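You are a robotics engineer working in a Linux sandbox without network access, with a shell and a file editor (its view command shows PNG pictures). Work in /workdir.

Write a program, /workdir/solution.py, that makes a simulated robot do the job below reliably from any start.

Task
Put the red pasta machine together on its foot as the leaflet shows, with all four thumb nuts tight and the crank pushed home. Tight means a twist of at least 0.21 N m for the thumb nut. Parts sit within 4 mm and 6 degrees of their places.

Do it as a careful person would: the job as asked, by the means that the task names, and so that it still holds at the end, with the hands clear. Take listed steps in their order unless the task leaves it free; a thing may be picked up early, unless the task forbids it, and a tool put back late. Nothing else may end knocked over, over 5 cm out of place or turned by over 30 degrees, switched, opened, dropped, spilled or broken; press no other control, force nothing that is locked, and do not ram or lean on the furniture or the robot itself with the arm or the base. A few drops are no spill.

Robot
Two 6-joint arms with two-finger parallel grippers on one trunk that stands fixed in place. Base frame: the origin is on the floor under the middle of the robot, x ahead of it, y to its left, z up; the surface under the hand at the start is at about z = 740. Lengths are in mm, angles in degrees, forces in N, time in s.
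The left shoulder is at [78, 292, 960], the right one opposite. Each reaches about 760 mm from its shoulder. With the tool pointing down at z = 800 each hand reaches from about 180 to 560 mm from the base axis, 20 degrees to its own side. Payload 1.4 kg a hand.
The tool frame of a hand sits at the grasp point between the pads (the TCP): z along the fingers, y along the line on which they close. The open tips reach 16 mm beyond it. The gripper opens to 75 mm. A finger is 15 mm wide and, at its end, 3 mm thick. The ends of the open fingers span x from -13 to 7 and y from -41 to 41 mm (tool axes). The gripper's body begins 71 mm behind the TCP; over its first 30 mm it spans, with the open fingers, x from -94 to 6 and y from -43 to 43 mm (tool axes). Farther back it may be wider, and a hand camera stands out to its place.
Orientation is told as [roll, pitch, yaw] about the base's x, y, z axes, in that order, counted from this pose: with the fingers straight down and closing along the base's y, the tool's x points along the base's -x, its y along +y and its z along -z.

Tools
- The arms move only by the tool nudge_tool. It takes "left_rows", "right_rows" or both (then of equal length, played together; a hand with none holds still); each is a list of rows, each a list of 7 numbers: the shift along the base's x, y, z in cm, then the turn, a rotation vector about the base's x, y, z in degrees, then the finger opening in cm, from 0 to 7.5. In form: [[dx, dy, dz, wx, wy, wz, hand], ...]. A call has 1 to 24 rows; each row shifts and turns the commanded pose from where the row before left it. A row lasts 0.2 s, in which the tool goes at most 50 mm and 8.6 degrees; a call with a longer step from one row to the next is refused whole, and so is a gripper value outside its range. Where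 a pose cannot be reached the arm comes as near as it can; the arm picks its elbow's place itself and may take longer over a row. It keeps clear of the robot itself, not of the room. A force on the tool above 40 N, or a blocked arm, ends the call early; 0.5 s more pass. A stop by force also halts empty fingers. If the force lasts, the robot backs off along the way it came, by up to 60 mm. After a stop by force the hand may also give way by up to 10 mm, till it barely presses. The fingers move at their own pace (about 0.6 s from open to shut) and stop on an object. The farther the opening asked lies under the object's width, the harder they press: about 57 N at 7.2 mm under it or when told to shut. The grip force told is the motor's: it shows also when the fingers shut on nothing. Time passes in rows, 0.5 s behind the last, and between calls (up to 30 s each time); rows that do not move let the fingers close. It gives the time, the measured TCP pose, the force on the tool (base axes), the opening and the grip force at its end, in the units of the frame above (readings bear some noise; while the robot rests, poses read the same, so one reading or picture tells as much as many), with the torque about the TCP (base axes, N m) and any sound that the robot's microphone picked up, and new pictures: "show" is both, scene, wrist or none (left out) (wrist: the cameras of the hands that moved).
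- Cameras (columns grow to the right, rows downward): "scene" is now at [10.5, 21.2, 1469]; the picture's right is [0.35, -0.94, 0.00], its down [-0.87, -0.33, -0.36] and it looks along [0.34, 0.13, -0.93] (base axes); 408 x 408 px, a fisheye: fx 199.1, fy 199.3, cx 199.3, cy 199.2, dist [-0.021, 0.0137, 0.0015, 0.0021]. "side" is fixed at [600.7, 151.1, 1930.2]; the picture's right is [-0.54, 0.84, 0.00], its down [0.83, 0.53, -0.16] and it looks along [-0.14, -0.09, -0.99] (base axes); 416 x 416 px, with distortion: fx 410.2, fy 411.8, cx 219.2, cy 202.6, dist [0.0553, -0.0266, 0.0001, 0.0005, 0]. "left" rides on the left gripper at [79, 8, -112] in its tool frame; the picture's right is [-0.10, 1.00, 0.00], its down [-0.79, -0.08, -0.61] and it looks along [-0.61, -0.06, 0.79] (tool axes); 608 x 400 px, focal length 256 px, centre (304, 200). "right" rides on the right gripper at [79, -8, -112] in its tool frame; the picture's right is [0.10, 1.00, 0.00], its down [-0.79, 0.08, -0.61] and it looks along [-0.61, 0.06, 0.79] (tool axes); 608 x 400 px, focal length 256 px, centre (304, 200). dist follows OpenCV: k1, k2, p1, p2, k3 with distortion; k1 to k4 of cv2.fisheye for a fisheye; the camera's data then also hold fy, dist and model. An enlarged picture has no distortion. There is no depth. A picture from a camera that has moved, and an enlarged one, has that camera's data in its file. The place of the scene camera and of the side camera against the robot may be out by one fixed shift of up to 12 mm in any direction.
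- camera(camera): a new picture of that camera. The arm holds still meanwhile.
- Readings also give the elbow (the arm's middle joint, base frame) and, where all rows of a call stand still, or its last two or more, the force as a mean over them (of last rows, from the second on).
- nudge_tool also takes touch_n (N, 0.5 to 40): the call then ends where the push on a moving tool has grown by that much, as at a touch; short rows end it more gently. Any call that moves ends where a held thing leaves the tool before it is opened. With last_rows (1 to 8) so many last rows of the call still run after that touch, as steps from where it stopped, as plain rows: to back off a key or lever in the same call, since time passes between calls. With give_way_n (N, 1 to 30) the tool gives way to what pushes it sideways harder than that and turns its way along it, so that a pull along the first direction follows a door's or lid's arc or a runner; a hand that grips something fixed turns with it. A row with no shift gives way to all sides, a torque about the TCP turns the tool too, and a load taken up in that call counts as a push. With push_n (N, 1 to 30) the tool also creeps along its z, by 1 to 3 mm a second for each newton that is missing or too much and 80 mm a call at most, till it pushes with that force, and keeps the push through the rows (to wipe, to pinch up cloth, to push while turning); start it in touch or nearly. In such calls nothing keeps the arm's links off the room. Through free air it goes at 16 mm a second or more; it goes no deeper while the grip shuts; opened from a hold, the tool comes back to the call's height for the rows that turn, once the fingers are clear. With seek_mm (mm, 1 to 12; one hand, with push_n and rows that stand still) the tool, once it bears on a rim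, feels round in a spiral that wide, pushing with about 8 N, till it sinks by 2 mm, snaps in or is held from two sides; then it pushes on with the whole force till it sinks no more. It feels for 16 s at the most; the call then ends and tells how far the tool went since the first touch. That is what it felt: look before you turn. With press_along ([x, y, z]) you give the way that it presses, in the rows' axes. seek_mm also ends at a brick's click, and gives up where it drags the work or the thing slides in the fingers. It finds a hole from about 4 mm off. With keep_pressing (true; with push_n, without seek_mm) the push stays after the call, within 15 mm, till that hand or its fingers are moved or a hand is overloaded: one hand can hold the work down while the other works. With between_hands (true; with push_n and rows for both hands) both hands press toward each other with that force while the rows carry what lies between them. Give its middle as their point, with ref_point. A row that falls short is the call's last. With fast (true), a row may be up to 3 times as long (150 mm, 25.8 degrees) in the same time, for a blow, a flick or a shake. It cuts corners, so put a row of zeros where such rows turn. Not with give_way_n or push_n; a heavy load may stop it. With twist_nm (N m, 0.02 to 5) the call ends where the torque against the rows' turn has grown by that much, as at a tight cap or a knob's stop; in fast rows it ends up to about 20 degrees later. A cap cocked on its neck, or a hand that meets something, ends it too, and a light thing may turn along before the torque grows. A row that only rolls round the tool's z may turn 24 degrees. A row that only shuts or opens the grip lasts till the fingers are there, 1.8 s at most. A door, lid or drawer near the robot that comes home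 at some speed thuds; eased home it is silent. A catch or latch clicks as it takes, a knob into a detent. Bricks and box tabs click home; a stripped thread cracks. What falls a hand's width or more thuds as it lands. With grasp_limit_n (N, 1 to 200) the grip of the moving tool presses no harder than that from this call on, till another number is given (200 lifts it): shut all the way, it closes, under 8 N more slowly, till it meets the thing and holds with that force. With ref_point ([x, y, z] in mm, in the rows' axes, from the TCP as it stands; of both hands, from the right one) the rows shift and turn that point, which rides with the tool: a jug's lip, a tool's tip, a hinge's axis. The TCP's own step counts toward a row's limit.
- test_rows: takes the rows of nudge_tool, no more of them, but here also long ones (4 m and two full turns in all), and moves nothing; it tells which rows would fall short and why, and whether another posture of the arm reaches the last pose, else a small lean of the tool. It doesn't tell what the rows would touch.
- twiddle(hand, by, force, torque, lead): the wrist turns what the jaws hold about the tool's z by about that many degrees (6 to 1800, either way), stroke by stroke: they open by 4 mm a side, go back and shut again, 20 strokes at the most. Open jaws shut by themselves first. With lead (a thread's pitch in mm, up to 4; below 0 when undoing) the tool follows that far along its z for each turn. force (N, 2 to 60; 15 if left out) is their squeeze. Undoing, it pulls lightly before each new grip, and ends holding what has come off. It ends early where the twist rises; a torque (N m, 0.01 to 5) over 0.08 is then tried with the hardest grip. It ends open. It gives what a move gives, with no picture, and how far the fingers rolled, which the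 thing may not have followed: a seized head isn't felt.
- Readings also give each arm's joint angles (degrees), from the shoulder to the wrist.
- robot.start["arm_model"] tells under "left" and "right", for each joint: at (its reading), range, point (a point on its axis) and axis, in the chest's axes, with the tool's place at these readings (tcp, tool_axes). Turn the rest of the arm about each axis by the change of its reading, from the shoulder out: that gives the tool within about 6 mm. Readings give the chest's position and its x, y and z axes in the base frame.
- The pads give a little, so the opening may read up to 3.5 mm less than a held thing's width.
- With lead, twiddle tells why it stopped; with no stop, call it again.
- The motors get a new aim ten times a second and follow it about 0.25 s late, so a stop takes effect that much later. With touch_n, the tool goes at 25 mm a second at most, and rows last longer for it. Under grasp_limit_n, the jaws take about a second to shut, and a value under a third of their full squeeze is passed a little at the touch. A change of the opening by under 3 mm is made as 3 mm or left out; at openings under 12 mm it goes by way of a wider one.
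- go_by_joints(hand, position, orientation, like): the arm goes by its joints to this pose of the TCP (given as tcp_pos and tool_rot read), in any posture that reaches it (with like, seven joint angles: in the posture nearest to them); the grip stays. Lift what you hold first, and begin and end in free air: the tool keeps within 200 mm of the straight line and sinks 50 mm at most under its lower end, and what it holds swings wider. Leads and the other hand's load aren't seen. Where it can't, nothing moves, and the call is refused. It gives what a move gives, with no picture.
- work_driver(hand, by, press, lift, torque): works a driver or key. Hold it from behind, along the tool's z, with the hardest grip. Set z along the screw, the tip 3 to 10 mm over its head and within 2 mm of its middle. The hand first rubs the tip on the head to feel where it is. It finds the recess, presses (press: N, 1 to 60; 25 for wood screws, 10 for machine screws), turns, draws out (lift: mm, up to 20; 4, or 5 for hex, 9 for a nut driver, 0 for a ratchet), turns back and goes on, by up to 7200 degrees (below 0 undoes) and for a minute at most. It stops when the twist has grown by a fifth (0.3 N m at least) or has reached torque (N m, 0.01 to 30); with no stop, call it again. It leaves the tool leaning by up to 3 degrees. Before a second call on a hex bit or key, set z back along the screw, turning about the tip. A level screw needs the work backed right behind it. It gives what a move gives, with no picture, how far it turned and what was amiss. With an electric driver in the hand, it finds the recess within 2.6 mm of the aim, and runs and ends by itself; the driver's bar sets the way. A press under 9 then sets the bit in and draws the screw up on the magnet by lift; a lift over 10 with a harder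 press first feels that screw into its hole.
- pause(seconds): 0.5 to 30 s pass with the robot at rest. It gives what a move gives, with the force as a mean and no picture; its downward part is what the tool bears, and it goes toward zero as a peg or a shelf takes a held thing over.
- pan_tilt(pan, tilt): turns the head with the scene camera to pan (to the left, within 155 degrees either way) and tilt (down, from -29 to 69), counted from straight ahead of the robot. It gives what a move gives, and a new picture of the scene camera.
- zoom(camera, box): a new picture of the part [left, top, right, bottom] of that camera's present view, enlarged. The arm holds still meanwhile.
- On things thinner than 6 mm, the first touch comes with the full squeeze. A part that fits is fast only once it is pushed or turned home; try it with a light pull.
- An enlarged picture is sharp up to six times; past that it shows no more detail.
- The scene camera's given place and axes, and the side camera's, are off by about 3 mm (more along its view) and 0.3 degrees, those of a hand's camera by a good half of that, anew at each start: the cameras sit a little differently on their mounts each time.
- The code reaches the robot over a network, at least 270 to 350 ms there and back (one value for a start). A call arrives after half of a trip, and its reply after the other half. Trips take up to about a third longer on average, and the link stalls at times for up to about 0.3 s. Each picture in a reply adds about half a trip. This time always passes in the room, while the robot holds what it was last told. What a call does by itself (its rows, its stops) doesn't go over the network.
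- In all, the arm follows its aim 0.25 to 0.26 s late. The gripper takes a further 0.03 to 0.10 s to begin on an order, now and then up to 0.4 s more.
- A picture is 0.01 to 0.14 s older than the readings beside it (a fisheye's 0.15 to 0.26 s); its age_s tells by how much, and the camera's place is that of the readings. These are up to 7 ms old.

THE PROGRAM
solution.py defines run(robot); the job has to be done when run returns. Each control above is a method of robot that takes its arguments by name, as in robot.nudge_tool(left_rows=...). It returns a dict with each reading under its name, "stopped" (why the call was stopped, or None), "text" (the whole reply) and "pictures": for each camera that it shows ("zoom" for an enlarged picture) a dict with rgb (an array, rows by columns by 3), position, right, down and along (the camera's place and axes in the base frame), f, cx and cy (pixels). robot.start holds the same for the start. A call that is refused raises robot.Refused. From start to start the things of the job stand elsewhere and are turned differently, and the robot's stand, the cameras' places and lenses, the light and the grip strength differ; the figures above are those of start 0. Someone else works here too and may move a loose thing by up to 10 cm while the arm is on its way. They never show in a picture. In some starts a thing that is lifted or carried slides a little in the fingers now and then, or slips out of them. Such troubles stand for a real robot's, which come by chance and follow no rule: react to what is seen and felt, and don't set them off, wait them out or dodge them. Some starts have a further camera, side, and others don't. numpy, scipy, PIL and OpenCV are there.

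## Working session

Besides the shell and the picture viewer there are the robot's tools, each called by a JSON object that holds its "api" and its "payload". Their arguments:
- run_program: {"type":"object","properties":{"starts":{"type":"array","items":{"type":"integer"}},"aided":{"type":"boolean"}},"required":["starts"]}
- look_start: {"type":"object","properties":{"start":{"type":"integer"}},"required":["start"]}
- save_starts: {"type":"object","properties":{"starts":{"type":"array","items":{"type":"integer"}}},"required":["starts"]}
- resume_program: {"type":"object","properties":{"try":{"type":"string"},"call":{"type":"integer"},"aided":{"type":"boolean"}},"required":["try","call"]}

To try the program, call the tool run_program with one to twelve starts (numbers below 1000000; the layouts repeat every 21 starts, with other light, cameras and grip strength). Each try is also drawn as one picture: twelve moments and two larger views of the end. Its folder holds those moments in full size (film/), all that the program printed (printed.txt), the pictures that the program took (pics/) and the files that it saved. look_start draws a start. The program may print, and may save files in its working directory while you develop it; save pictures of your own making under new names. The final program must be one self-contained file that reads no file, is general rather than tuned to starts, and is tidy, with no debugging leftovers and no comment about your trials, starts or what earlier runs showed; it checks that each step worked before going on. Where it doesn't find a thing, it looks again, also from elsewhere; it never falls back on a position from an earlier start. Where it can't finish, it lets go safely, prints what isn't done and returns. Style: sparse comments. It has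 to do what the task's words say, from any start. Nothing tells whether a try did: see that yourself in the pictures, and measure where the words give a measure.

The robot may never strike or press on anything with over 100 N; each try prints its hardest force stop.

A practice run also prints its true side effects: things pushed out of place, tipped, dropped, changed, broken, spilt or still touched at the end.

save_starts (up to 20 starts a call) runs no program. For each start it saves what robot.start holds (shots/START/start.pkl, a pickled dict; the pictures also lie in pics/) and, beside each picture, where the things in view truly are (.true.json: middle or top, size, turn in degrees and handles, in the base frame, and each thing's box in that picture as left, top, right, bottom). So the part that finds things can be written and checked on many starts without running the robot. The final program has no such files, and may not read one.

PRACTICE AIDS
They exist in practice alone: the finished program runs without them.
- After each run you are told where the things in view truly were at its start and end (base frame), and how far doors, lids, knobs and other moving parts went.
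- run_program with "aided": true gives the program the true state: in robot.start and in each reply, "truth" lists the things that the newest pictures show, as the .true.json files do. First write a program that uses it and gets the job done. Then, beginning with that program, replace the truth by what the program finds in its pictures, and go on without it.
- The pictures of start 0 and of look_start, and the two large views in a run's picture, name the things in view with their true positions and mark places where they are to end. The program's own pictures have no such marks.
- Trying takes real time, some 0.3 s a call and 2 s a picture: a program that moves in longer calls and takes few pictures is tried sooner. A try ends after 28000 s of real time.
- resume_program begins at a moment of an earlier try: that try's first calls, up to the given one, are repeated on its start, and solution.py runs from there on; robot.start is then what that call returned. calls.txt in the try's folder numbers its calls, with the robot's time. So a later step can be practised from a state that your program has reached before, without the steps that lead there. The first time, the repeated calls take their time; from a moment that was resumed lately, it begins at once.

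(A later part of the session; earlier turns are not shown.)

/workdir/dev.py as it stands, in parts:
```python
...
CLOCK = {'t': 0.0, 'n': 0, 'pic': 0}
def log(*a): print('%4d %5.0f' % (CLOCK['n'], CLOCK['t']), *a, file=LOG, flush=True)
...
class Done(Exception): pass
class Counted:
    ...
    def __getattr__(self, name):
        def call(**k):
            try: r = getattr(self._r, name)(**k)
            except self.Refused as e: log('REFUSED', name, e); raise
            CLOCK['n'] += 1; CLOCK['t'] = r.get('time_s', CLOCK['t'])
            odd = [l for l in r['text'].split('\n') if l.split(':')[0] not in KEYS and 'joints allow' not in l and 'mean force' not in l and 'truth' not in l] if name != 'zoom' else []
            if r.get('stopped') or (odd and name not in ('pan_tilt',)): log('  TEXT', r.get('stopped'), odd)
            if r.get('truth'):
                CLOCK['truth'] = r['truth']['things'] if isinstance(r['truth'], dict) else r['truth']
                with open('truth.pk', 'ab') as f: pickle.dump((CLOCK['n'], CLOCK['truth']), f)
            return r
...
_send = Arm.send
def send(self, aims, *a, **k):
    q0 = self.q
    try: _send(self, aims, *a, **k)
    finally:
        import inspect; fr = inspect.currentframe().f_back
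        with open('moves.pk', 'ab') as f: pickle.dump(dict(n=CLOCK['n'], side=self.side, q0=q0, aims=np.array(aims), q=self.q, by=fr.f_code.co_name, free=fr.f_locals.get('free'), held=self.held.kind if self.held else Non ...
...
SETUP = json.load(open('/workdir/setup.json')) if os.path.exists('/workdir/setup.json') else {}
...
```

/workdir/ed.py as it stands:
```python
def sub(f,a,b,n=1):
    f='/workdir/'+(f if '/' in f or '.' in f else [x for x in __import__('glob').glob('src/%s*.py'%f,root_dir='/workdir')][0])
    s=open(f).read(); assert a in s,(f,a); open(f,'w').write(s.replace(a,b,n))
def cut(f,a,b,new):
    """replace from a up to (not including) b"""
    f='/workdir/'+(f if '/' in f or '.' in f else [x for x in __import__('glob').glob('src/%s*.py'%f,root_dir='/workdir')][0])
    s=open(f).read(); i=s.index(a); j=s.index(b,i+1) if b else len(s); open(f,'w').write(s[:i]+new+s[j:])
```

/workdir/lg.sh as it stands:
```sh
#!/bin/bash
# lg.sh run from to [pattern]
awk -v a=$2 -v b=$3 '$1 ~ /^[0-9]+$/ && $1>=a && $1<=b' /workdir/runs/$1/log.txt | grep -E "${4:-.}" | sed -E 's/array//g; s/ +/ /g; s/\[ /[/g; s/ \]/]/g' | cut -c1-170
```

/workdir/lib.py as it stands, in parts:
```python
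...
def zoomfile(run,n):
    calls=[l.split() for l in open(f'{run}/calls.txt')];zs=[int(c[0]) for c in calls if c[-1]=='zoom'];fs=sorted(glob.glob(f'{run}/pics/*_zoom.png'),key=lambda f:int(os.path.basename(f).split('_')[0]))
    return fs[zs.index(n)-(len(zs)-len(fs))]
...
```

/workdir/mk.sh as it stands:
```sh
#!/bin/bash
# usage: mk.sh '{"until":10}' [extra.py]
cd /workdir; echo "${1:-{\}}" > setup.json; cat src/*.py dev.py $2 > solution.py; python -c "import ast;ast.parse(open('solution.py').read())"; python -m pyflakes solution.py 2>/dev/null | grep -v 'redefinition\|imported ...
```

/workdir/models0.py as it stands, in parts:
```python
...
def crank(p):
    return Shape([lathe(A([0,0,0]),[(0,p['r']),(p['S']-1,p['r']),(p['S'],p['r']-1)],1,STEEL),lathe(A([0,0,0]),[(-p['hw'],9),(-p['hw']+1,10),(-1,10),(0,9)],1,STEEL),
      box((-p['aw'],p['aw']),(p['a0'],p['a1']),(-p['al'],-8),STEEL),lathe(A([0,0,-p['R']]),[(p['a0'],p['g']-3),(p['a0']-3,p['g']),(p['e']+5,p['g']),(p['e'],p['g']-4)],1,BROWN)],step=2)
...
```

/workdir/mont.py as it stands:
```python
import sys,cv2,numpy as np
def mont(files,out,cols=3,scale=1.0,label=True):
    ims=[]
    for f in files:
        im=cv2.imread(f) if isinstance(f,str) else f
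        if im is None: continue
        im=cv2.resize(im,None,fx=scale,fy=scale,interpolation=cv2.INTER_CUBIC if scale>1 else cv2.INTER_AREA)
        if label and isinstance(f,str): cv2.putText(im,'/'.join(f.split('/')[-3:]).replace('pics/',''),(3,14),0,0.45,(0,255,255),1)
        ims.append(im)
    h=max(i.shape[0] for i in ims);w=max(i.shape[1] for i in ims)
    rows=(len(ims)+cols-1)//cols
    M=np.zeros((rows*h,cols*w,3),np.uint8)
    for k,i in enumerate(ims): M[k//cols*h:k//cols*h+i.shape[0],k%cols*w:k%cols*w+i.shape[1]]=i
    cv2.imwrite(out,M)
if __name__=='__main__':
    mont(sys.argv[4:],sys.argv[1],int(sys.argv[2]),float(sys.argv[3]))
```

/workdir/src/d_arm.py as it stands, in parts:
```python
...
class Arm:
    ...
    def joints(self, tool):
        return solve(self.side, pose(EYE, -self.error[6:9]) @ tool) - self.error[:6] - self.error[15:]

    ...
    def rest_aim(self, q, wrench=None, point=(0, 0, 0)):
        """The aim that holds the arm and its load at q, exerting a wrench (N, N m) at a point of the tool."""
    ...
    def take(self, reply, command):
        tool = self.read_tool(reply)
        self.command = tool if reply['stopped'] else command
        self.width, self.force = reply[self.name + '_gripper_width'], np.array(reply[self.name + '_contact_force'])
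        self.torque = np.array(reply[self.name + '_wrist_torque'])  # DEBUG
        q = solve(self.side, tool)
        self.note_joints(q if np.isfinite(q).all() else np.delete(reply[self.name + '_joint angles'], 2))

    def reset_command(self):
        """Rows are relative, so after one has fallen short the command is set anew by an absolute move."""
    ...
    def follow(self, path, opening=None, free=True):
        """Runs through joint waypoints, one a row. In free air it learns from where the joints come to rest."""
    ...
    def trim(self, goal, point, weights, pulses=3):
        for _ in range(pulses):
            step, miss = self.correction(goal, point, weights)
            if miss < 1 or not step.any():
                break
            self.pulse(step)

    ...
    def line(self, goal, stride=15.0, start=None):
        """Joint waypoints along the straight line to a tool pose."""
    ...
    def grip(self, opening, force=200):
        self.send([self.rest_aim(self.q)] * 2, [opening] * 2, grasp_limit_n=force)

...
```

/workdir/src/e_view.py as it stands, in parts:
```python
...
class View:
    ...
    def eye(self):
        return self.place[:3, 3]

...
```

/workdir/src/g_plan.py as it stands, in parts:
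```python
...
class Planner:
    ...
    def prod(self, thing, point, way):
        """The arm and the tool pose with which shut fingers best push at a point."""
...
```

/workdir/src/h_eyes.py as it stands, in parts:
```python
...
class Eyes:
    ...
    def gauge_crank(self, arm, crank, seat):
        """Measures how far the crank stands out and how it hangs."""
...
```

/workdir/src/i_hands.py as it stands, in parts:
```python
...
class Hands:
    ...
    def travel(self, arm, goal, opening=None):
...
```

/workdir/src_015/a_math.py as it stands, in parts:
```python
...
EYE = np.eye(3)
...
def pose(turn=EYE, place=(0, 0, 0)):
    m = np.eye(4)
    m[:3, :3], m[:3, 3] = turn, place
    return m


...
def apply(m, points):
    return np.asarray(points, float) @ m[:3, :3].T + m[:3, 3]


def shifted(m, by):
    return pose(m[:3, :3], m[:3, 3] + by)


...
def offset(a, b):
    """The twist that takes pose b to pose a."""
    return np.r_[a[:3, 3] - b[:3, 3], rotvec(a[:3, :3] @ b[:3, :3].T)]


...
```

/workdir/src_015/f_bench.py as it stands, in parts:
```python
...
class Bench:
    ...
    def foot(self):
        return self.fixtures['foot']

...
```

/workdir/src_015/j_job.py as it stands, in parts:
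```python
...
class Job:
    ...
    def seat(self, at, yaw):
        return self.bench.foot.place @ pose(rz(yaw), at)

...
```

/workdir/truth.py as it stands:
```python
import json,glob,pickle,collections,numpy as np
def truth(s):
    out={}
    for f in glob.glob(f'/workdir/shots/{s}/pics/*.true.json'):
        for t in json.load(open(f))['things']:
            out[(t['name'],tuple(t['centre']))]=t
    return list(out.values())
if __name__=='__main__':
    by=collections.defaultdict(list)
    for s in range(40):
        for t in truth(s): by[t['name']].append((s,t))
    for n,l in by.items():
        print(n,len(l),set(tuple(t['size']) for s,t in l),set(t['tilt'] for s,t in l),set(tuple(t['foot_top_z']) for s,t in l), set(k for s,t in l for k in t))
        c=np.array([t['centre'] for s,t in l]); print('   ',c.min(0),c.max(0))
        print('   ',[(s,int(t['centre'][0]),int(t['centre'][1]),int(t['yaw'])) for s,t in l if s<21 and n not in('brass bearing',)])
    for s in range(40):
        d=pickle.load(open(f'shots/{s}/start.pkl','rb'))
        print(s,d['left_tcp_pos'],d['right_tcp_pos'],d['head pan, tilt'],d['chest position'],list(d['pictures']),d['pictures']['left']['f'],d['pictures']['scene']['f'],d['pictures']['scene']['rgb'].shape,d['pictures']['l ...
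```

{"api": "run_program", "payload": {"starts": [1,4,6,20], "aided": true}}

```text
start 1: the program ran to its end; ended at 524 s after 247 calls; force stops 0; side effects: none; picture: runs/016_start1/film.png
truly, at the start (base frame, mm): dial side frame middle [535.0, 146.0, 771.0], turned 53.0 degrees; crank side frame middle [673.0, -126.0, 771.0], turned 91.0 degrees; dough chute middle [353.0, 65.0, 758.0], turned -5.0 degrees; scraper middle [420.0, -238.0, 755.0], turned -97.0 degrees; steel roller middle [300.0, -356.0, 758.0], turned 89.0 degrees; yoke middle [529.0, 265.0, 760.0], turned 98.0 degrees; scraper middle [490.0, -287.0, 753.0], turned -62.0 degrees; steel roller middle [373.0, -232.0, 760.0], turned -97.0 degrees; yoke middle [552.0, 345.0, 760.0], turned -66.0 degrees; brass bearing middle [375.0, 414.0, 755.0], turned -71.0 degrees; brass bearing middle [530.0, 468.0, 755.0], turned -51.0 degrees; brass bearing middle [315.0, 162.0, 755.0], turned -176.0 degrees; brass bearing middle [470.0, 420.0, 755.0], turned -119.0 degrees; hopper middle [373.0, 273.0, 758.0], turned -87.0 degrees; crank middle [431.0, -453.0, 750.0], turned -95.0 degrees; thumb nut middle [542.0, -163.0, 748.0], turned 79.0 degrees
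truly, at the end (base frame, mm): dial side frame middle [535.0, 146.0, 771.0], turned 53.0 degrees; crank side frame middle [516.0, -93.0, 819.0], turned -90.0 degrees; dough chute middle [353.0, 65.0, 758.0], turned -5.0 degrees; scraper middle [420.0, -238.0, 755.0], turned -97.0 degrees; steel roller middle [300.0, -356.0, 758.0], turned 89.0 degrees; yoke middle [515.0, -88.0, 870.0], turned 90.0 degrees; scraper middle [490.0, -287.0, 753.0], turned -62.0 degrees; steel roller middle [373.0, -232.0, 760.0], turned -97.0 degrees; yoke middle [552.0, 345.0, 760.0], turned -66.0 degrees; brass bearing middle [375.0, 414.0, 755.0], turned -71.0 degrees; brass bearing middle [530.0, 468.0, 755.0], turned -51.0 degrees; brass bearing middle [315.0, 162.0, 755.0], turned -176.0 degrees; brass bearing middle [470.0, 420.0, 755.0], turned -119.0 degrees; hopper middle [373.0, 273.0, 758.0], turned -87.0 degrees; crank middle [431.0, -453.0, 750.0], turned -95.0 degrees; thumb nut middle [542.0, -163.0, 748.0], turned 79.0 degrees
<run_path>.Lost: the nut is gone
left 1 calls 247 sim 523 real 776

start 4: the program ran to its end; ended at 779 s after 335 calls; force stops 0; side effects: pm scraper0 is still touched; picture: runs/016_start4/film.png
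truly, at the start (base frame, mm): dial side frame middle [459.0, 165.0, 771.0], turned -177.0 degrees; crank side frame middle [563.0, -275.0, 771.0], turned -98.0 degrees; dough chute middle [349.0, 84.0, 758.0], turned 70.0 degrees; scraper middle [588.0, -173.0, 747.0], turned -29.0 degrees; steel roller middle [281.0, -128.0, 752.0], turned 92.0 degrees; yoke middle [465.0, 520.0, 760.0], turned 101.0 degrees; scraper middle [566.0, -415.0, 747.0], turned 6.0 degrees; steel roller middle [388.0, -250.0, 760.0], turned -90.0 degrees; yoke middle [561.0, 145.0, 760.0], turned 73.0 degrees; brass bearing middle [608.0, 325.0, 755.0], turned -67.0 degrees; brass bearing middle [479.0, 434.0, 755.0], turned -173.0 degrees; brass bearing middle [498.0, 265.0, 755.0], turned -33.0 degrees; brass bearing middle [531.0, 404.0, 755.0], turned 25.0 degrees; hopper middle [367.0, 366.0, 758.0], turned -83.0 degrees; crank middle [366.0, -426.0, 750.0], turned -77.0 degrees; thumb nut middle [571.0, -352.0, 748.0], turned 6.0 degrees
truly, at the end (base frame, mm): dial side frame middle [515.0, 93.0, 819.0], turned -90.0 degrees; crank side frame middle [515.0, -92.0, 819.0], turned -90.0 degrees; dough chute middle [349.0, 84.0, 758.0], turned 70.0 degrees; scraper middle [500.0, -1.0, 916.0], turned 90.0 degrees; steel roller middle [281.0, -128.0, 752.0], turned 92.0 degrees; yoke middle [465.0, 520.0, 760.0], turned 101.0 degrees; scraper middle [528.0, 0.0, 835.0], turned 90.0 degrees; steel roller middle [388.0, -250.0, 760.0], turned -90.0 degrees; yoke middle [561.0, 145.0, 760.0], turned 73.0 degrees; brass bearing middle [608.0, 325.0, 755.0], turned -67.0 degrees; brass bearing middle [479.0, 434.0, 755.0], turned -173.0 degrees; brass bearing middle [498.0, 265.0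, 755.0], turned -33.0 degrees; brass bearing middle [531.0, 404.0, 755.0], turned 25.0 degrees; hopper middle [367.0, 366.0, 758.0], turned -83.0 degrees; crank middle [366.0, -426.0, 750.0], turned -77.0 degrees; thumb nut middle [571.0, -352.0, 748.0], turned 6.0 degrees
<run_path>.Trouble: there is no place to set the scraper down
left 1 calls 335 sim 779 real 1374

start 6: the program ran to its end; ended at 219 s after 106 calls; force stops 0; side effects: none; picture: runs/016_start6/film.png
truly, at the start (base frame, mm): dial side frame middle [524.0, 119.0, 771.0], turned 172.0 degrees; crank side frame middle [687.0, -300.0, 771.0], turned -95.0 degrees; dough chute middle [356.0, -1.0, 758.0], turned 83.0 degrees; scraper middle [700.0, -177.0, 747.0], turned -93.0 degrees; steel roller middle [328.0, -281.0, 760.0], turned -88.0 degrees; yoke middle [532.0, 239.0, 760.0], turned -108.0 degrees; scraper middle [519.0, -247.0, 747.0], turned 90.0 degrees; steel roller middle [381.0, -279.0, 760.0], turned -88.0 degrees; yoke middle [496.0, 483.0, 760.0], turned 90.0 degrees; brass bearing middle [352.0, 155.0, 755.0], turned -83.0 degrees; brass bearing middle [472.0, 382.0, 755.0], turned -154.0 degrees; brass bearing middle [335.0, 306.0, 755.0], turned 140.0 degrees; brass bearing middle [546.0, 306.0, 755.0], turned 12.0 degrees; hopper middle [415.0, 200.0, 758.0], turned -87.0 degrees; crank middle [442.0, -514.0, 750.0], turned -104.0 degrees; thumb nut middle [629.0, -212.0, 748.0], turned -3.0 degrees
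truly, at the end (base frame, mm): dial side frame middle [524.0, 119.0, 771.0], turned 172.0 degrees; crank side frame middle [514.0, -142.0, 819.0], turned -90.0 degrees; dough chute middle [356.0, -1.0, 758.0], turned 83.0 degrees; scraper middle [700.0, -177.0, 747.0], turned -93.0 degrees; steel roller middle [328.0, -281.0, 760.0], turned -88.0 degrees; yoke middle [532.0, 239.0, 760.0], turned -108.0 degrees; scraper middle [492.0, -251.0, 742.0], turned 93.0 degrees; steel roller middle [381.0, -279.0, 760.0], turned -88.0 degrees; yoke middle [496.0, 483.0, 760.0], turned 90.0 degrees; brass bearing middle [352.0, 155.0, 755.0], turned -83.0 degrees; brass bearing middle [472.0, 382.0, 755.0], turned -154.0 degrees; brass bearing middle [335.0, 306.0, 755.0], turned 140.0 degrees; brass bearing middle [546.0, 306.0, 755.0], turned 12.0 degrees; hopper middle [415.0, 200.0, 758.0], turned -87.0 degrees; crank middle [512.0, -179.0, 788.0], turned -90.0 degrees; thumb nut middle [629.0, -212.0, 748.0], turned -3.0 degrees
left 0 calls 106 sim 219 real 337

start 20: the program ran to its end; ended at 2254 s after 1268 calls; force stops 1, the hardest at 40 N; side effects: pm yoke0 is still touched; pm nut0 is still touched; picture: runs/016_start20/film.png
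truly, at the start (base frame, mm): dial side frame middle [562.0, 214.0, 771.0], turned -82.0 degrees; crank side frame middle [625.0, 14.0, 771.0], turned 7.0 degrees; dough chute middle [363.0, 23.0, 758.0], turned -101.0 degrees; scraper middle [435.0, -200.0, 755.0], turned -90.0 degrees; steel roller middle [335.0, -200.0, 760.0], turned -90.0 degrees; yoke middle [511.0, 520.0, 760.0], turned -19.0 degrees; scraper middle [645.0, -82.0, 747.0], turned -168.0 degrees; steel roller middle [388.0, -200.0, 760.0], turned -90.0 degrees; yoke middle [323.0, 241.0, 760.0], turned -171.0 degrees; brass bearing middle [476.0, 401.0, 755.0], turned -71.0 degrees; brass bearing middle [602.0, 370.0, 755.0], turned 43.0 degrees; brass bearing middle [585.0, 442.0, 755.0], turned 105.0 degrees; brass bearing middle [350.0, 371.0, 755.0], turned -89.0 degrees; hopper middle [520.0, 308.0, 758.0], turned -178.0 degrees; crank middle [440.0, -401.0, 750.0], turned -91.0 degrees; thumb nut middle [531.0, -439.0, 748.0], turned -143.0 degrees
truly, at the end (base frame, mm): dial side frame middle [514.0, 143.0, 819.0], turned -90.0 degrees; crank side frame middle [625.0, 14.0, 771.0], turned 7.0 degrees; dough chute middle [363.0, 23.0, 758.0], turned -101.0 degrees; scraper middle [435.0, -200.0, 755.0], turned -90.0 degrees; steel roller middle [335.0, -200.0, 760.0], turned -90.0 degrees; yoke middle [514.0, 136.0, 870.0], turned -90.0 degrees; scraper middle [645.0, -82.0, 747.0], turned -168.0 degrees; steel roller middle [388.0, -200.0, 760.0], turned -90.0 degrees; yoke middle [323.0, 241.0, 760.0], turned -171.0 degrees; brass bearing middle [476.0, 401.0, 755.0], turned -71.0 degrees; brass bearing middle [602.0, 370.0, 755.0], turned 43.0 degrees; brass bearing middle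 [585.0, 442.0, 755.0], turned 105.0 degrees; brass bearing middle [350.0, 371.0, 755.0], turned -89.0 degrees; hopper middle [520.0, 308.0, 758.0], turned -178.0 degrees; crank middle [440.0, -401.0, 750.0], turned -91.0 degrees; thumb nut middle [662.0, -267.0, 748.0], turned -57.0 degrees
<run_path>.Trouble: the nut does not get tight
left 1 calls 1268 sim 2253 real 3718
```

```bash
cd /workdir; ./lg.sh 016_start20 0 2000 '==|nut at|first stroke|goal|TROUB|TEXT|height|tighten|over|stroke lag' | head -70
```

```text
 11 11 == dial frame left from [573.65 215.53 769.74] to [523.89 137.14 788.] cost 4.5 final 1 rough 0 gap 9 lean 18 18 pinch [-16. 0. 54.] [0. 1. 0.]
 28 53 goal [0. 0. 0. 0. 0. 0.] lean 18
 41 82 == yoke left from [520.98 522.07 760.45] to [523.89 137.14 850.] cost 2.2 final 1 rough 0 gap 9 lean 18 18 pinch [0. 0. 24.5] [0. 1. 0.]
 50 98 goal [0. 0. 0. 0. 0. 0.] lean 18
 68 132 == nut right from [346.26 -336.17 748.49] to [305. 125. 740.] cost 5.0 final 0 rough 0 gap 9 lean 0 0 pinch [0. 0. 12.] [-0.5 0.87 0.]
 90 182 == nut right from [540.39 -438.78 748.49] to [305. 50. 740.] cost 5.5 final 0 rough 0 gap 9 lean 0 0 pinch [0. 0. 12.] [0.97 -0.26 -0.]
 106 219 == nut right from [576.65 -195.45 748.5] to [380. 150. 740.] cost 5.9 final 0 rough 0 gap 9 lean 18 18 pinch [0. 0. 12.] [0. 1. 0.]
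 123 256 == nut left from [305.85 49.7 748.5] to [566.89 137.07 882.] cost 6.1 final 1 rough 0 gap 9 lean 27 27 pinch [0. 0. 12.] [0.71 -0.71 -0.]
 133 276 goal [0. 0. 0. 0. 0. 150.] lean 28
 147 299 nut at [0.38 2.87 10.61 0.34 -0.53 1.19] {'centre': [559.0, 140.0, 900.0], 'yaw': 16.0, 'tilt': 1}
 149 306 nut at [1.98 2.62 10.52 0.44 -0.83 0.85] {'centre': [561.0, 139.0, 900.0], 'yaw': 16.0, 'tilt': 1}
 158 317 nut at [0.73 1.92 10.52 0.25 -0.52 0.96] {'centre': [560.0, 139.0, 900.0], 'yaw': 16.0, 'tilt': 0}
 160 324 nut at [1.09 1.88 10.51 0.34 -0.51 0.96] {'centre': [560.0, 139.0, 900.0], 'yaw': 16.0, 'tilt': 1}
 171 338 nut at [-1.28 0. 7.16 -0. -0.4 0.53] {'centre': [558.0, 137.0, 896.0], 'yaw': 15.0, 'tilt': 0}
 173 344 nut at [-0.66 0.1 6.96 0.05 -0.38 0.18] {'centre': [558.0, 137.0, 896.0], 'yaw': 15.0, 'tilt': 0}
 173 344 first stroke 90
 175 349 nut at [0.08 0.3 6.21 -0.16 -0.44 -88.81] {'centre': [558.0, 137.0, 896.0], 'yaw': -74.0, 'tilt': 0}
 177 353 == screw left lean 54 range 144
 182 364 height 5.98 {'centre': [558.0, 137.0, 896.0], 'yaw': -74.0, 'tilt': 0}
 183 368 stroke lag [0.27 4.69 -4.38 1.61 1.43 0.92] width 26.0 [0.08 -0.02 0.]
 186 374 height 5.81 {'centre': [558.0, 137.0, 896.0], 'yaw': -176.0, 'tilt': 0}
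 187 378 stroke lag [-0.52 2.66 -4.52 1.16 1.34 0.71] width 25.8 [0.11 0.03 0.05]
 191 385 height 5.34 {'centre': [558.0, 137.0, 896.0], 'yaw': 52.0, 'tilt': 0}
 192 389 stroke lag [-0.7 6.21 -3.15 1.85 1.01 0.9] width 25.8 [0.09 0.02 0.02]
 196 396 height 5.04 {'centre': [558.0, 137.0, 895.0], 'yaw': -88.0, 'tilt': 0}
 197 400 stroke lag [-0.43 5.53 -3.51 2.04 0.71 0.75] width 25.5 [0.11 0.03 0.05]
 199 403 height 4.45 {'centre': [558.0, 137.0, 895.0], 'yaw': 139.0, 'tilt': 0}
 200 407 stroke lag [1.14 8.03 -1.6 1.85 0.76 1.44] width 25.8 [0.03 0. 0.05]
 203 413 height 4.18 {'centre': [558.0, 137.0, 894.0], 'yaw': 3.0, 'tilt': 0}
 204 417 stroke lag [0.59 8.37 -4.43 2.08 0.9 1.19] width 25.8 [0.07 -0.04 0.06]
 206 420 height 4.08 {'centre': [558.0, 137.0, 894.0], 'yaw': -126.0, 'tilt': 0}
 207 424 stroke lag [1.14 8.49 -4.02 2.25 0.52 1.11] width 25.5 [0.06 -0.06 0.04]
 209 428 height 3.86 {'centre': [558.0, 137.0, 894.0], 'yaw': 97.0, 'tilt': 0}
 210 431 stroke lag [0.99 8.55 -3.31 1.99 1.23 1.53] width 25.8 [0.03 -0.03 0.05]
 212 435 height 2.80 {'centre': [558.0, 137.0, 893.0], 'yaw': -36.0, 'tilt': 0}
 213 439 stroke lag [1.99 3.72 -1.9 1.05 0.24 0.9] width 25.8 [0.06 -0.01 0.06]
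 216 445 height 2.61 {'centre': [558.0, 137.0, 893.0], 'yaw': -130.0, 'tilt': 0}
 217 449 stroke lag [1. 8.8 -3.3 1.76 1.16 1.29] width 25.8 [0.05 0.03 0.06]
 220 454 height 2.33 {'centre': [558.0, 137.0, 893.0], 'yaw': 97.0, 'tilt': 0}
 221 458 stroke lag [1.63 2.84 -0.87 0.57 0.57 0.99] width 25.8 [0.07 0.01 0.05]
 224 464 height 2.13 {'centre': [558.0, 137.0, 892.0], 'yaw': 3.0, 'tilt': 0}
 225 467 stroke lag [1.51 5.82 -1.06 1.36 0.49 1.36] width 25.8 [0.07 -0.01 0.05]
 227 470 height 1.93 {'centre': [558.0, 137.0, 892.0], 'yaw': -82.0, 'tilt': 0}
 228 474 stroke lag [1.43 3.95 -1.4 0.95 0.48 0.96] width 25.8 [0.04 0.06 0.1]
 232 482 height 1.61 {'centre': [558.0, 137.0, 892.0], 'yaw': -173.0, 'tilt': 0}
 233 486 stroke lag [1.27 6.84 -0.28 1.4 0.74 1.29] width 25.8 [0.05 -0.01 0.02]
 237 493 height 1.48 {'centre': [558.0, 137.0, 892.0], 'yaw': 54.0, 'tilt': 0}
 238 497 stroke lag [1.4 8.06 -1.19 1.63 0.2 1.1] width 25.8 [0.08 0. 0.04]
 242 504 height 0.91 {'centre': [558.0, 137.0, 891.0], 'yaw': -77.0, 'tilt': 0}
 245 519 tighten None turned [5.72 17.19 -2.3 -0.08 -1.18 -143.71] command [-11.63 -4.54 -6.64] [0.13 0.01 0.04] [-5.6 -0.5 0.2]
 248 524 height 0.52 {'centre': [558.0, 137.0, 891.0], 'yaw': -174.0, 'tilt': 0}
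 251 541 tighten None turned [6.21 19.03 -1.85 -1.18 -0.95 -142.94] command [-11.8 -5.84 -11.23] [0.08 0.11 0.07] [-5.3 0.9 0.7]
 255 549 height 0.23 {'centre': [558.0, 137.0, 891.0], 'yaw': 88.0, 'tilt': 0}
 258 564 TEXT stopped in row 24 (left hand): the torque grew by the amount asked; the commanded pose is now the measured one ['stopped in row 24 (left hand): the torque g
 258 564 tighten None turned [5.79 10.31 -1.65 -0.67 -3.2 -139.61] command [-8.73 -1.57 -1.91] [-0.01 -0.01 -0.3] [5.6 1.6 4.]
 262 571 height 0.17 {'centre': [558.0, 137.0, 890.0], 'yaw': -16.0, 'tilt': 0}
 264 575 TEXT stopped in row 4 (left hand): the torque grew by the amount asked; the commanded pose is now the measured one ['stopped in row 4 (left hand): the torque gre
 264 575 tighten None turned [4.2 -3.8 8.16 -2.41 -7.93 -5.2] command [-7.85 2.21 -3.49] [0.09 -0.08 -0.14] [-3.6 5.6 -6.]
 268 583 height 0.15 {'centre': [558.0, 137.0, 890.0], 'yaw': -18.0, 'tilt': 0}
 269 585 TEXT None ['left hand out of reach, approached as far as the arm can: row 1 (row 1: joint 4 at its end (1 is at the shoulder); short by 8.0 mm and 1.0 degrees)']
 270 586 TROUBLE out of reach
 270 586 == screw left lean 36 range 132
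 275 594 height -1.05 {'centre': [558.0, 137.0, 890.0], 'yaw': -18.0, 'tilt': 0}
 277 597 TEXT stopped in row 4 (left hand): the torque grew by the amount asked; the commanded pose is now the measured one ['stopped in row 4 (left hand): the torque gre
 277 597 tighten None turned [0.06 0.06 0.19 -1.67 -1.29 -3.42] command [-9.63 1.26 -2.23] [0.18 0.06 -0.15] [-4.1 3. 0.2]
 278 599 TEXT stopped in row 5 (left hand): the force on the tool passed its limit at 40 N (the readings are from after the stop); the commanded pose is now the measured 
 278 599 TROUBLE stopped in row 5 (left hand): the force on the tool passed its limit at 40 N (the readings are from after the stop); the commanded pose is now the measur
 278 599 == screw left lean 36 range 132
 279 602 TEXT None ['stops so far: 1, the hardest at 40 N']
 281 604 TEXT None ['stops so far: 1, the hardest at 40 N']
```

```bash
cd /workdir && ./lg.sh 016_start1 0 2000 '==|nut at|first stroke|goal|TROUB|TEXT|height|tighten|over|stroke lag| nut \[' | head -70; ./lg.sh 016_start6 50 2000 '==|goal|TROUB|TEXT|crank|push|sink'
```

```text
 11 10 == crank frame right from [679.17 -124.21 769.68] to [324.8 -497. 740.] cost 11.3 final 0 rough 0 gap 9 lean 36 36 pinch [-16. 0. 47.] [0. 1. 0.]
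 34 67 == crank frame right from [328.7 -502.62 771.] to [518.8 -85.04 788.] cost 3.8 final 1 rough 0 gap 9 lean 18 18 pinch [16. 0. 47.] [-0. -1. -0.]
 43 85 goal [0. 0. 0. 0. 0. 0.] lean 18
 57 125 == yoke left from [535.63 267.22 760.46] to [518.8 -85.04 850.] cost 5.1 final 1 rough 0 gap 9 lean 45 45 pinch [0. 0. 24.5] [0. 1. 0.]
 75 162 goal [0. 0. 0. 0. 0. 0.] lean 44
 128 284 TROUBLE the yoke does not go in
 137 306 == yoke left from [360.08 478.53 760.5] to [518.8 -85.04 850.] cost 5.1 final 1 rough 0 gap 9 lean 45 45 pinch [0. 0. 24.5] [0. 1. 0.]
 145 317 goal [0. 0. 0. 0. 0. 0.] lean 45
 151 331 TROUBLE out of reach
 157 348 == yoke left from [354.41 477.44 760.5] to [518.8 -85.04 850.] cost 6.2 final 1 rough 0 gap 9 lean 45 45 pinch [0. 0. 24.5] [0. 1. 0.]
 167 362 goal [0. 0. 0. 0. 0. 0.] lean 45
 178 382 TROUBLE out of reach
 187 404 == yoke left from [357.98 477.6 760.5] to [518.8 -85.04 850.] cost 6.3 final 1 rough 0 gap 9 lean 45 45 pinch [-16. 0. 24.5] [0. 1. 0.]
 199 421 goal [0. 0. 0. 0. 0. 0.] lean 45
 211 448 == nut right from [540.8 -501.33 748.49] to [475.8 -84.7 882.] cost 3.3 final 1 rough 0 gap 9 lean 18 18 pinch [0. 0. 12.] [0.5 0.87 0.]
 223 473 goal [0. 0. 0. 0. 0. 120.] lean 18
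 238 499 nut at [4.47 -1.82 9.34 0.37 -0.21 -1.5] {'centre': [542.0, -163.0, 748.0], 'yaw': 79.0, 'tilt': 0}
 240 505 nut at [-0.34 1.11 12.26 0.61 0.13 -0.2] {'centre': [542.0, -163.0, 748.0], 'yaw': 79.0, 'tilt': 0}
 240 505 first stroke 150
 243 513 nut at [0.19 -0.76 4.61 0.67 -0.77 -149.22] {'centre': [542.0, -163.0, 748.0], 'yaw': 79.0, 'tilt': 0}
 244 515 TROUBLE out of reach
 244 515 == nut right from [475.89 -85.39 895.11] to [475.8 -84.7 882.] cost 3.5 final 1 rough 0 gap 9 lean 18 18 pinch [0. 0. 12.] [-0.97 -0.26 -0.]
 247 523 TROUBLE the nut is gone
 58 117 == crank right from [454.61 -499.61 749.88] to [507.5 -154.17 818.] cost 16.5 final 1 rough 0 gap 9 lean 15 5 pinch [2.9 -30. -57.62] [0.26 0. -0.97]
 66 131 goal [0. 0. 0. -0.32 -80. 0.] lean 5
 72 142 sink 0 at [-0.98 -19.33 -1.04 0.32 -0.2 0.15] stop 17.4 [-2.5 0.6 -1.8]
 73 148 sink 1 at [-6.19 -19.25 -5.11 0. 1.5 0.1] stop 15.8 [2.2 -0.5 -1.4]
 74 154 sink 2 at [-2.7 -17.89 5.13 0.05 0.1 -0.] stop 15.8 [-2.7 0.1 -0.5]
 81 163 sink 0 at [0.46 -17.37 1.97 0.78 -0.6 0.07] stop 17.4 [-3.7 0.6 -1.7]
 82 166 sink 0 at [-0.27 3.02 3.5 0.76 0.36 0.03] stop -2.5 [-0.6 -1.5 0.4]
 84 170 == push right [0. 0.94 -0.34] [-7.1 74.5 56.18 63.37 20.16 26.78]
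 87 176 crank [1.51 0.02 -2.18 4.91 -1.82 1.97] q 0.82 n 1071
 87 176 crank [-0.12 -10.31 -0.26 4.69 10.19 2.48] {'centre': [514.0, -142.0, 819.0], 'yaw': -90.0, 'tilt': 0}
 89 179 crank [0.74 -1.28 -1.27 4.9 -1.88 1.33] q 0.79 n 876
 89 179 crank [-0.68 -11.67 0.66 4.75 10.13 1.84] {'centre': [514.0, -142.0, 819.0], 'yaw': -90.0, 'tilt': 0}
 92 188 pushed 6 [0.22 0.04 5.52 0.27 0.1 -0.11] [3. -2.2 -1.6]
 94 190 crank [-0.5 -1. -0.42 2.49 -0.41 0.15] q 0.79 n 996
 94 190 crank [-0.75 -2.27 0.52 2.48 5.59 0.28] {'centre': [514.0, -142.0, 819.0], 'yaw': -90.0, 'tilt': 0}
 96 197 pushed 12 [0.85 -0.58 3.23 -0.2 0.01 0.06] [1.9 -3. -0.9]
 98 199 crank [-0.51 -0.91 -0.6 2.35 -0.62 -0.44] q 0.79 n 999
 98 199 crank [-0.66 -2.14 0.29 2.37 5.39 -0.32] {'centre': [514.0, -142.0, 819.0], 'yaw': -90.0, 'tilt': 0}
 99 205 pushed 18 [2.49 1.92 11.01 1.35 -0.02 -0.29] [-0.5 -0.1 0.1]
 101 207 crank [-1.49 -1.92 -0.76 2.3 -0.49 -2.04] q 0.81 n 1011
 101 207 crank [-0.99 -3.22 0.11 2.4 5.51 -1.92] {'centre': [514.0, -142.0, 819.0], 'yaw': -90.0, 'tilt': 0}
 103 214 pushed 24 [1.29 0.65 9.3 1.12 -0.01 -0.21] [2.3 -1.9 1.]
 105 216 crank [0.02 -0.83 -0.65 2.54 -0.76 0.9] q 0.80 n 1001
 105 216 crank [-0.7 -2.09 0.31 2.49 5.24 1.03] {'centre': [514.0, -142.0, 819.0], 'yaw': -90.0, 'tilt': 0}
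```

```bash
cd /workdir && ls runs/016_start6/n | tail -32 | grep jpg | tr '\n' ' '; python - <<'E'
from lib import *
r='runs/016_start6'
ims=[cv2.imread(zoomfile(r,n)) for n in (87,94,101,105)]
mont(ims,'v/a.png',2,1.3)
E
```

```text
0077_anchor.jpg 0077_load.jpg 0080_anchor.jpg 0080_load.jpg 0087_anchor.jpg 0087_crank.jpg 0089_anchor.jpg 0089_crank.jpg 0094_anchor.jpg 0094_crank.jpg 0098_anchor.jpg 0098_crank.jpg 0101_anchor.jpg 0101_crank.jpg 0105_anchor.jpg 0105_crank.jpg 
```

View /workdir/v/a.png

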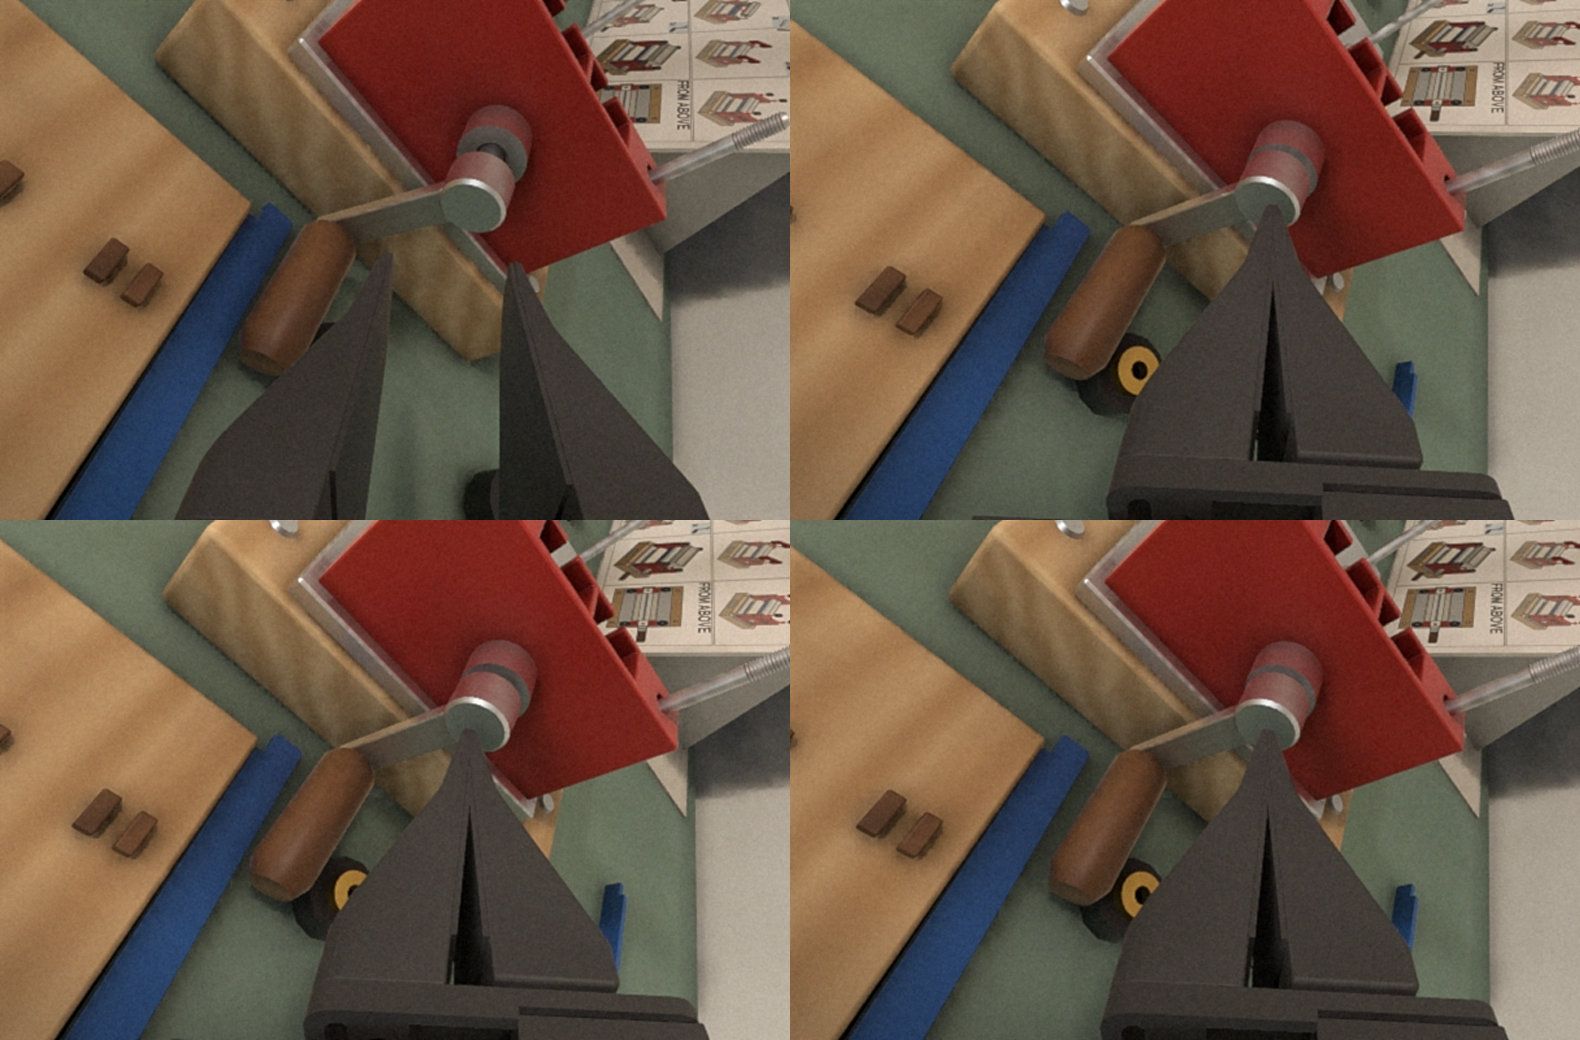

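```bash
cd /workdir && python - <<'E'
from ed import *
sub('dev.py',"    try: _send(self, aims, *a, **k)","    try: return _send(self, aims, *a, **k)")
sub('dev.py',"            CLOCK['n'] += 1; CLOCK['t']","            if CLOCK['t'] - CLOCK.setdefault('t0', CLOCK['t']) > SETUP.get('secs', 1e9): raise Done()\n            CLOCK['n'] += 1; CLOCK['t']")
E
cat runs/016_start6/cks.txt; cat > x2.py <<'E'
def plan2(job):
    self = job.hands; crank = job.placed; seat = job.bench.foot.place @ pose(EYE, (0, -110, 30))
    way, face = seat[:3, 1], apply(seat, (0, -14, 0))
    crank.place = seat
    arm, tool = self.planner.prod(crank, face, way)
    self.travel(arm, arm.joints(shifted(tool, -30 * way)), 30)
    self.eyes.gauge_crank(arm, crank, seat)
    arm.follow(arm.line(shifted(tool, -14 * way), 8))
    self.eyes.gauge_crank(arm, crank, seat)
    arm.grip(0)
    for mode in (0, 1):
        near = shifted(tool, -12 * way)
        arm.trim(near, face, np.kron(np.eye(2), seat[:3, :3].T) / np.c_[[1.2, 4, 1.2, 5, 5, 5]])
        arm.follow(arm.line(shifted(tool, 2 * way), 4), free=False); log('touch', offset(arm.tool(), tool), arm.force)
        self.eyes.gauge_crank(arm, crank, seat); q = arm.q; last = 0
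        for force in (5, 10, 16, 22, 28, 34) if mode == 0 else ():
            arm.send([arm.rest_aim(q, np.r_[f * way, 0, 0, 0], (0, 0, 16)) for f in list(np.linspace(last, force, 4)[1:]) + [force] * 3]); last = force
            log('   hold', force, offset(arm.tool(), tool), arm.force, arm.torque, arm.q - q)
            self.eyes.gauge_crank(arm, crank, seat)
        if mode == 0:
            arm.send([arm.rest_aim(q, np.r_[f * way, 0, 0, 0], (0, 0, 16)) for f in np.linspace(last, 0, 8)])
        else:
            r = arm.robot.nudge_tool(right_rows=[[0] * 7] * 20, push_n=28, press_along=way.tolist(), keep_pressing=True)
            r2 = dict(r); r2['stopped'] = 'x'; arm.take(r2, None); log('   builtin', offset(arm.tool(), tool), arm.force)
            self.eyes.gauge_crank(arm, crank, seat); arm.reset_command()
        arm.follow(arm.line(near, 8)); self.eyes.gauge_crank(arm, crank, seat)
E
./mk.sh '{"call_fn":"plan2","secs":200}' x2.py
```

```text
11 10.4
43 88.4
58 117.2
84 169.7
106 219.3
```

{"api": "resume_program", "payload": {"try": "016_start6", "call": 84, "aided": true}}

```text
start 6: the program ran to its end; ended at 225 s after 33 calls; force stops 1, the hardest at 40 N; side effects: none; picture: runs/017_start6/film.png
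truly, at the start (base frame, mm): dial side frame middle [524.0, 119.0, 771.0], turned 172.0 degrees; crank side frame middle [687.0, -300.0, 771.0], turned -95.0 degrees; dough chute middle [356.0, -1.0, 758.0], turned 83.0 degrees; scraper middle [700.0, -177.0, 747.0], turned -93.0 degrees; steel roller middle [328.0, -281.0, 760.0], turned -88.0 degrees; yoke middle [532.0, 239.0, 760.0], turned -108.0 degrees; scraper middle [519.0, -247.0, 747.0], turned 90.0 degrees; steel roller middle [381.0, -279.0, 760.0], turned -88.0 degrees; yoke middle [496.0, 483.0, 760.0], turned 90.0 degrees; brass bearing middle [352.0, 155.0, 755.0], turned -83.0 degrees; brass bearing middle [472.0, 382.0, 755.0], turned -154.0 degrees; brass bearing middle [335.0, 306.0, 755.0], turned 140.0 degrees; brass bearing middle [546.0, 306.0, 755.0], turned 12.0 degrees; hopper middle [415.0, 200.0, 758.0], turned -87.0 degrees; crank middle [442.0, -514.0, 750.0], turned -104.0 degrees; thumb nut middle [629.0, -212.0, 748.0], turned -3.0 degrees
truly, at the end (base frame, mm): dial side frame middle [524.0, 119.0, 771.0], turned 172.0 degrees; crank side frame middle [514.0, -143.0, 819.0], turned -91.0 degrees; dough chute middle [356.0, -1.0, 758.0], turned 83.0 degrees; scraper middle [700.0, -177.0, 747.0], turned -93.0 degrees; steel roller middle [328.0, -281.0, 760.0], turned -88.0 degrees; yoke middle [532.0, 239.0, 760.0], turned -108.0 degrees; scraper middle [492.0, -251.0, 742.0], turned 93.0 degrees; steel roller middle [381.0, -279.0, 760.0], turned -88.0 degrees; yoke middle [496.0, 483.0, 760.0], turned 90.0 degrees; brass bearing middle [352.0, 155.0, 755.0], turned -83.0 degrees; brass bearing middle [472.0, 382.0, 755.0], turned -154.0 degrees; brass bearing middle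 [335.0, 306.0, 755.0], turned 140.0 degrees; brass bearing middle [546.0, 306.0, 755.0], turned 12.0 degrees; hopper middle [415.0, 200.0, 758.0], turned -87.0 degrees; crank middle [508.0, -186.0, 786.0], turned -94.0 degrees; thumb nut middle [629.0, -212.0, 748.0], turned -3.0 degrees
left 1 calls 117 sim 224 real 88
```

```bash
cd /workdir && ./lg.sh 017_start6 50 2000 'TROUB|TEXT|crank.*centre|touch|hold|built' | sed "s/{'centre.*//"; python - <<'E'
from lib import *
r='runs/017_start6'
fs=sorted(glob.glob(r+'/n/*crank.jpg'));mont(fs[2:],'v/a.png',4,0.65)
E
```

```text
 87 176 crank [-0.11 -10.28 -0.41 4.43 10.34 2.57] 
 89 180 crank [0.35 -9.83 -0.71 4.74 10.44 1.89] 
 94 189 touch [-0.57 0.55 -1.43 -0.28 0.22 0.25] [0.2 -1.9 -0.3]
 95 189 crank [-1.09 -1.47 0.25 0.6 -31.09 -0.2] 
 96 192 hold 5 [-0.16 -0.62 -1.15 0.15 -0.16 0.04] [0.4 -4. 0.] [0. 0.01 0.] [0.23 0.1 -0.24 0.21 -0.17 -0.02]
 97 192 crank [-1.1 -1.67 0.42 -0.01 3.96 0.79] 
 98 195 hold 10 [-0.72 -0.56 -1.83 0.31 -0. 0.05] [0.3 -9.2 -0.4] [-0.04 -0.03 0.06] [0.43 0.17 -0.22 0.35 -0.21 -0.06]
 99 195 crank [-1.05 -1.72 0.47 0.1 -29.62 0.39] 
 100 198 hold 16 [-0.71 0.23 -1.43 0.51 -0.06 0.08] [-1.7 -11.7 -0.7] [-0.05 -0.01 0.03] [0.65 0.08 -0.11 0.14 -0.46 0.08]
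 101 198 crank [-0.67 -1.22 0.17 0.33 -31.37 0.21] 
 102 201 hold 22 [-0.04 0.54 -0.52 0.71 0.01 0.02] [1.1 -18. -0.2] [-0.02 0.03 0.07] [0.9 0.11 -0.3 0.16 -0.73 0.29]
 103 201 crank [-1.09 -2.19 0.79 0.09 -28.53 0.22] 
 104 204 hold 28 [-0.32 0.75 0.53 1.07 0.12 -0.01] [-3.9 -22.2 0.2] [-0.06 -0.03 0.09] [1.08 0.12 -0.34 0.33 -1.16 0.27]
 105 204 crank [-0.86 -1.83 0.6 0.1 -30.12 -0.08] 
 106 207 hold 34 [-1.21 0.78 0.86 1.57 0.49 -0.3] [1.7 -30.5 -1.3] [0. 0.02 0.13] [1.24 -0.06 0.43 -0.16 -1.72 0.69]
 107 207 crank [-0.59 -1.23 0.24 0.16 -30.68 0.05] 
 110 212 crank [-0.53 -9.48 -0.33 1.18 -31.79 -0.27] 
 111 215 touch [-0.11 -3.87 -4.28 -0.55 -0.16 -0.5] [-2.4 -1.3 -0.7]
 112 215 crank [-0.85 -1.47 0.43 0.16 3.74 0.6] 
 113 219 TEXT stopped in row 11 (right hand): the force on the tool passed its limit at 40 N (the readings are from after the stop); the commanded pose is now the measure
 113 219 builtin [8.17 24.8 -24.9 -3.25 -0.19 -2.77] [0.5 -0.3 -0.4]
 114 219 crank [-1.87 -3.22 0.22 1.02 -31.05 -2.12] 
 115 221 TEXT None ['stops so far: 1, the hardest at 40 N']
 116 224 TEXT None ['stops so far: 1, the hardest at 40 N']
 117 224 crank [-2.26 -10.42 -0.16 2.37 -35.45 -2.71] 
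```

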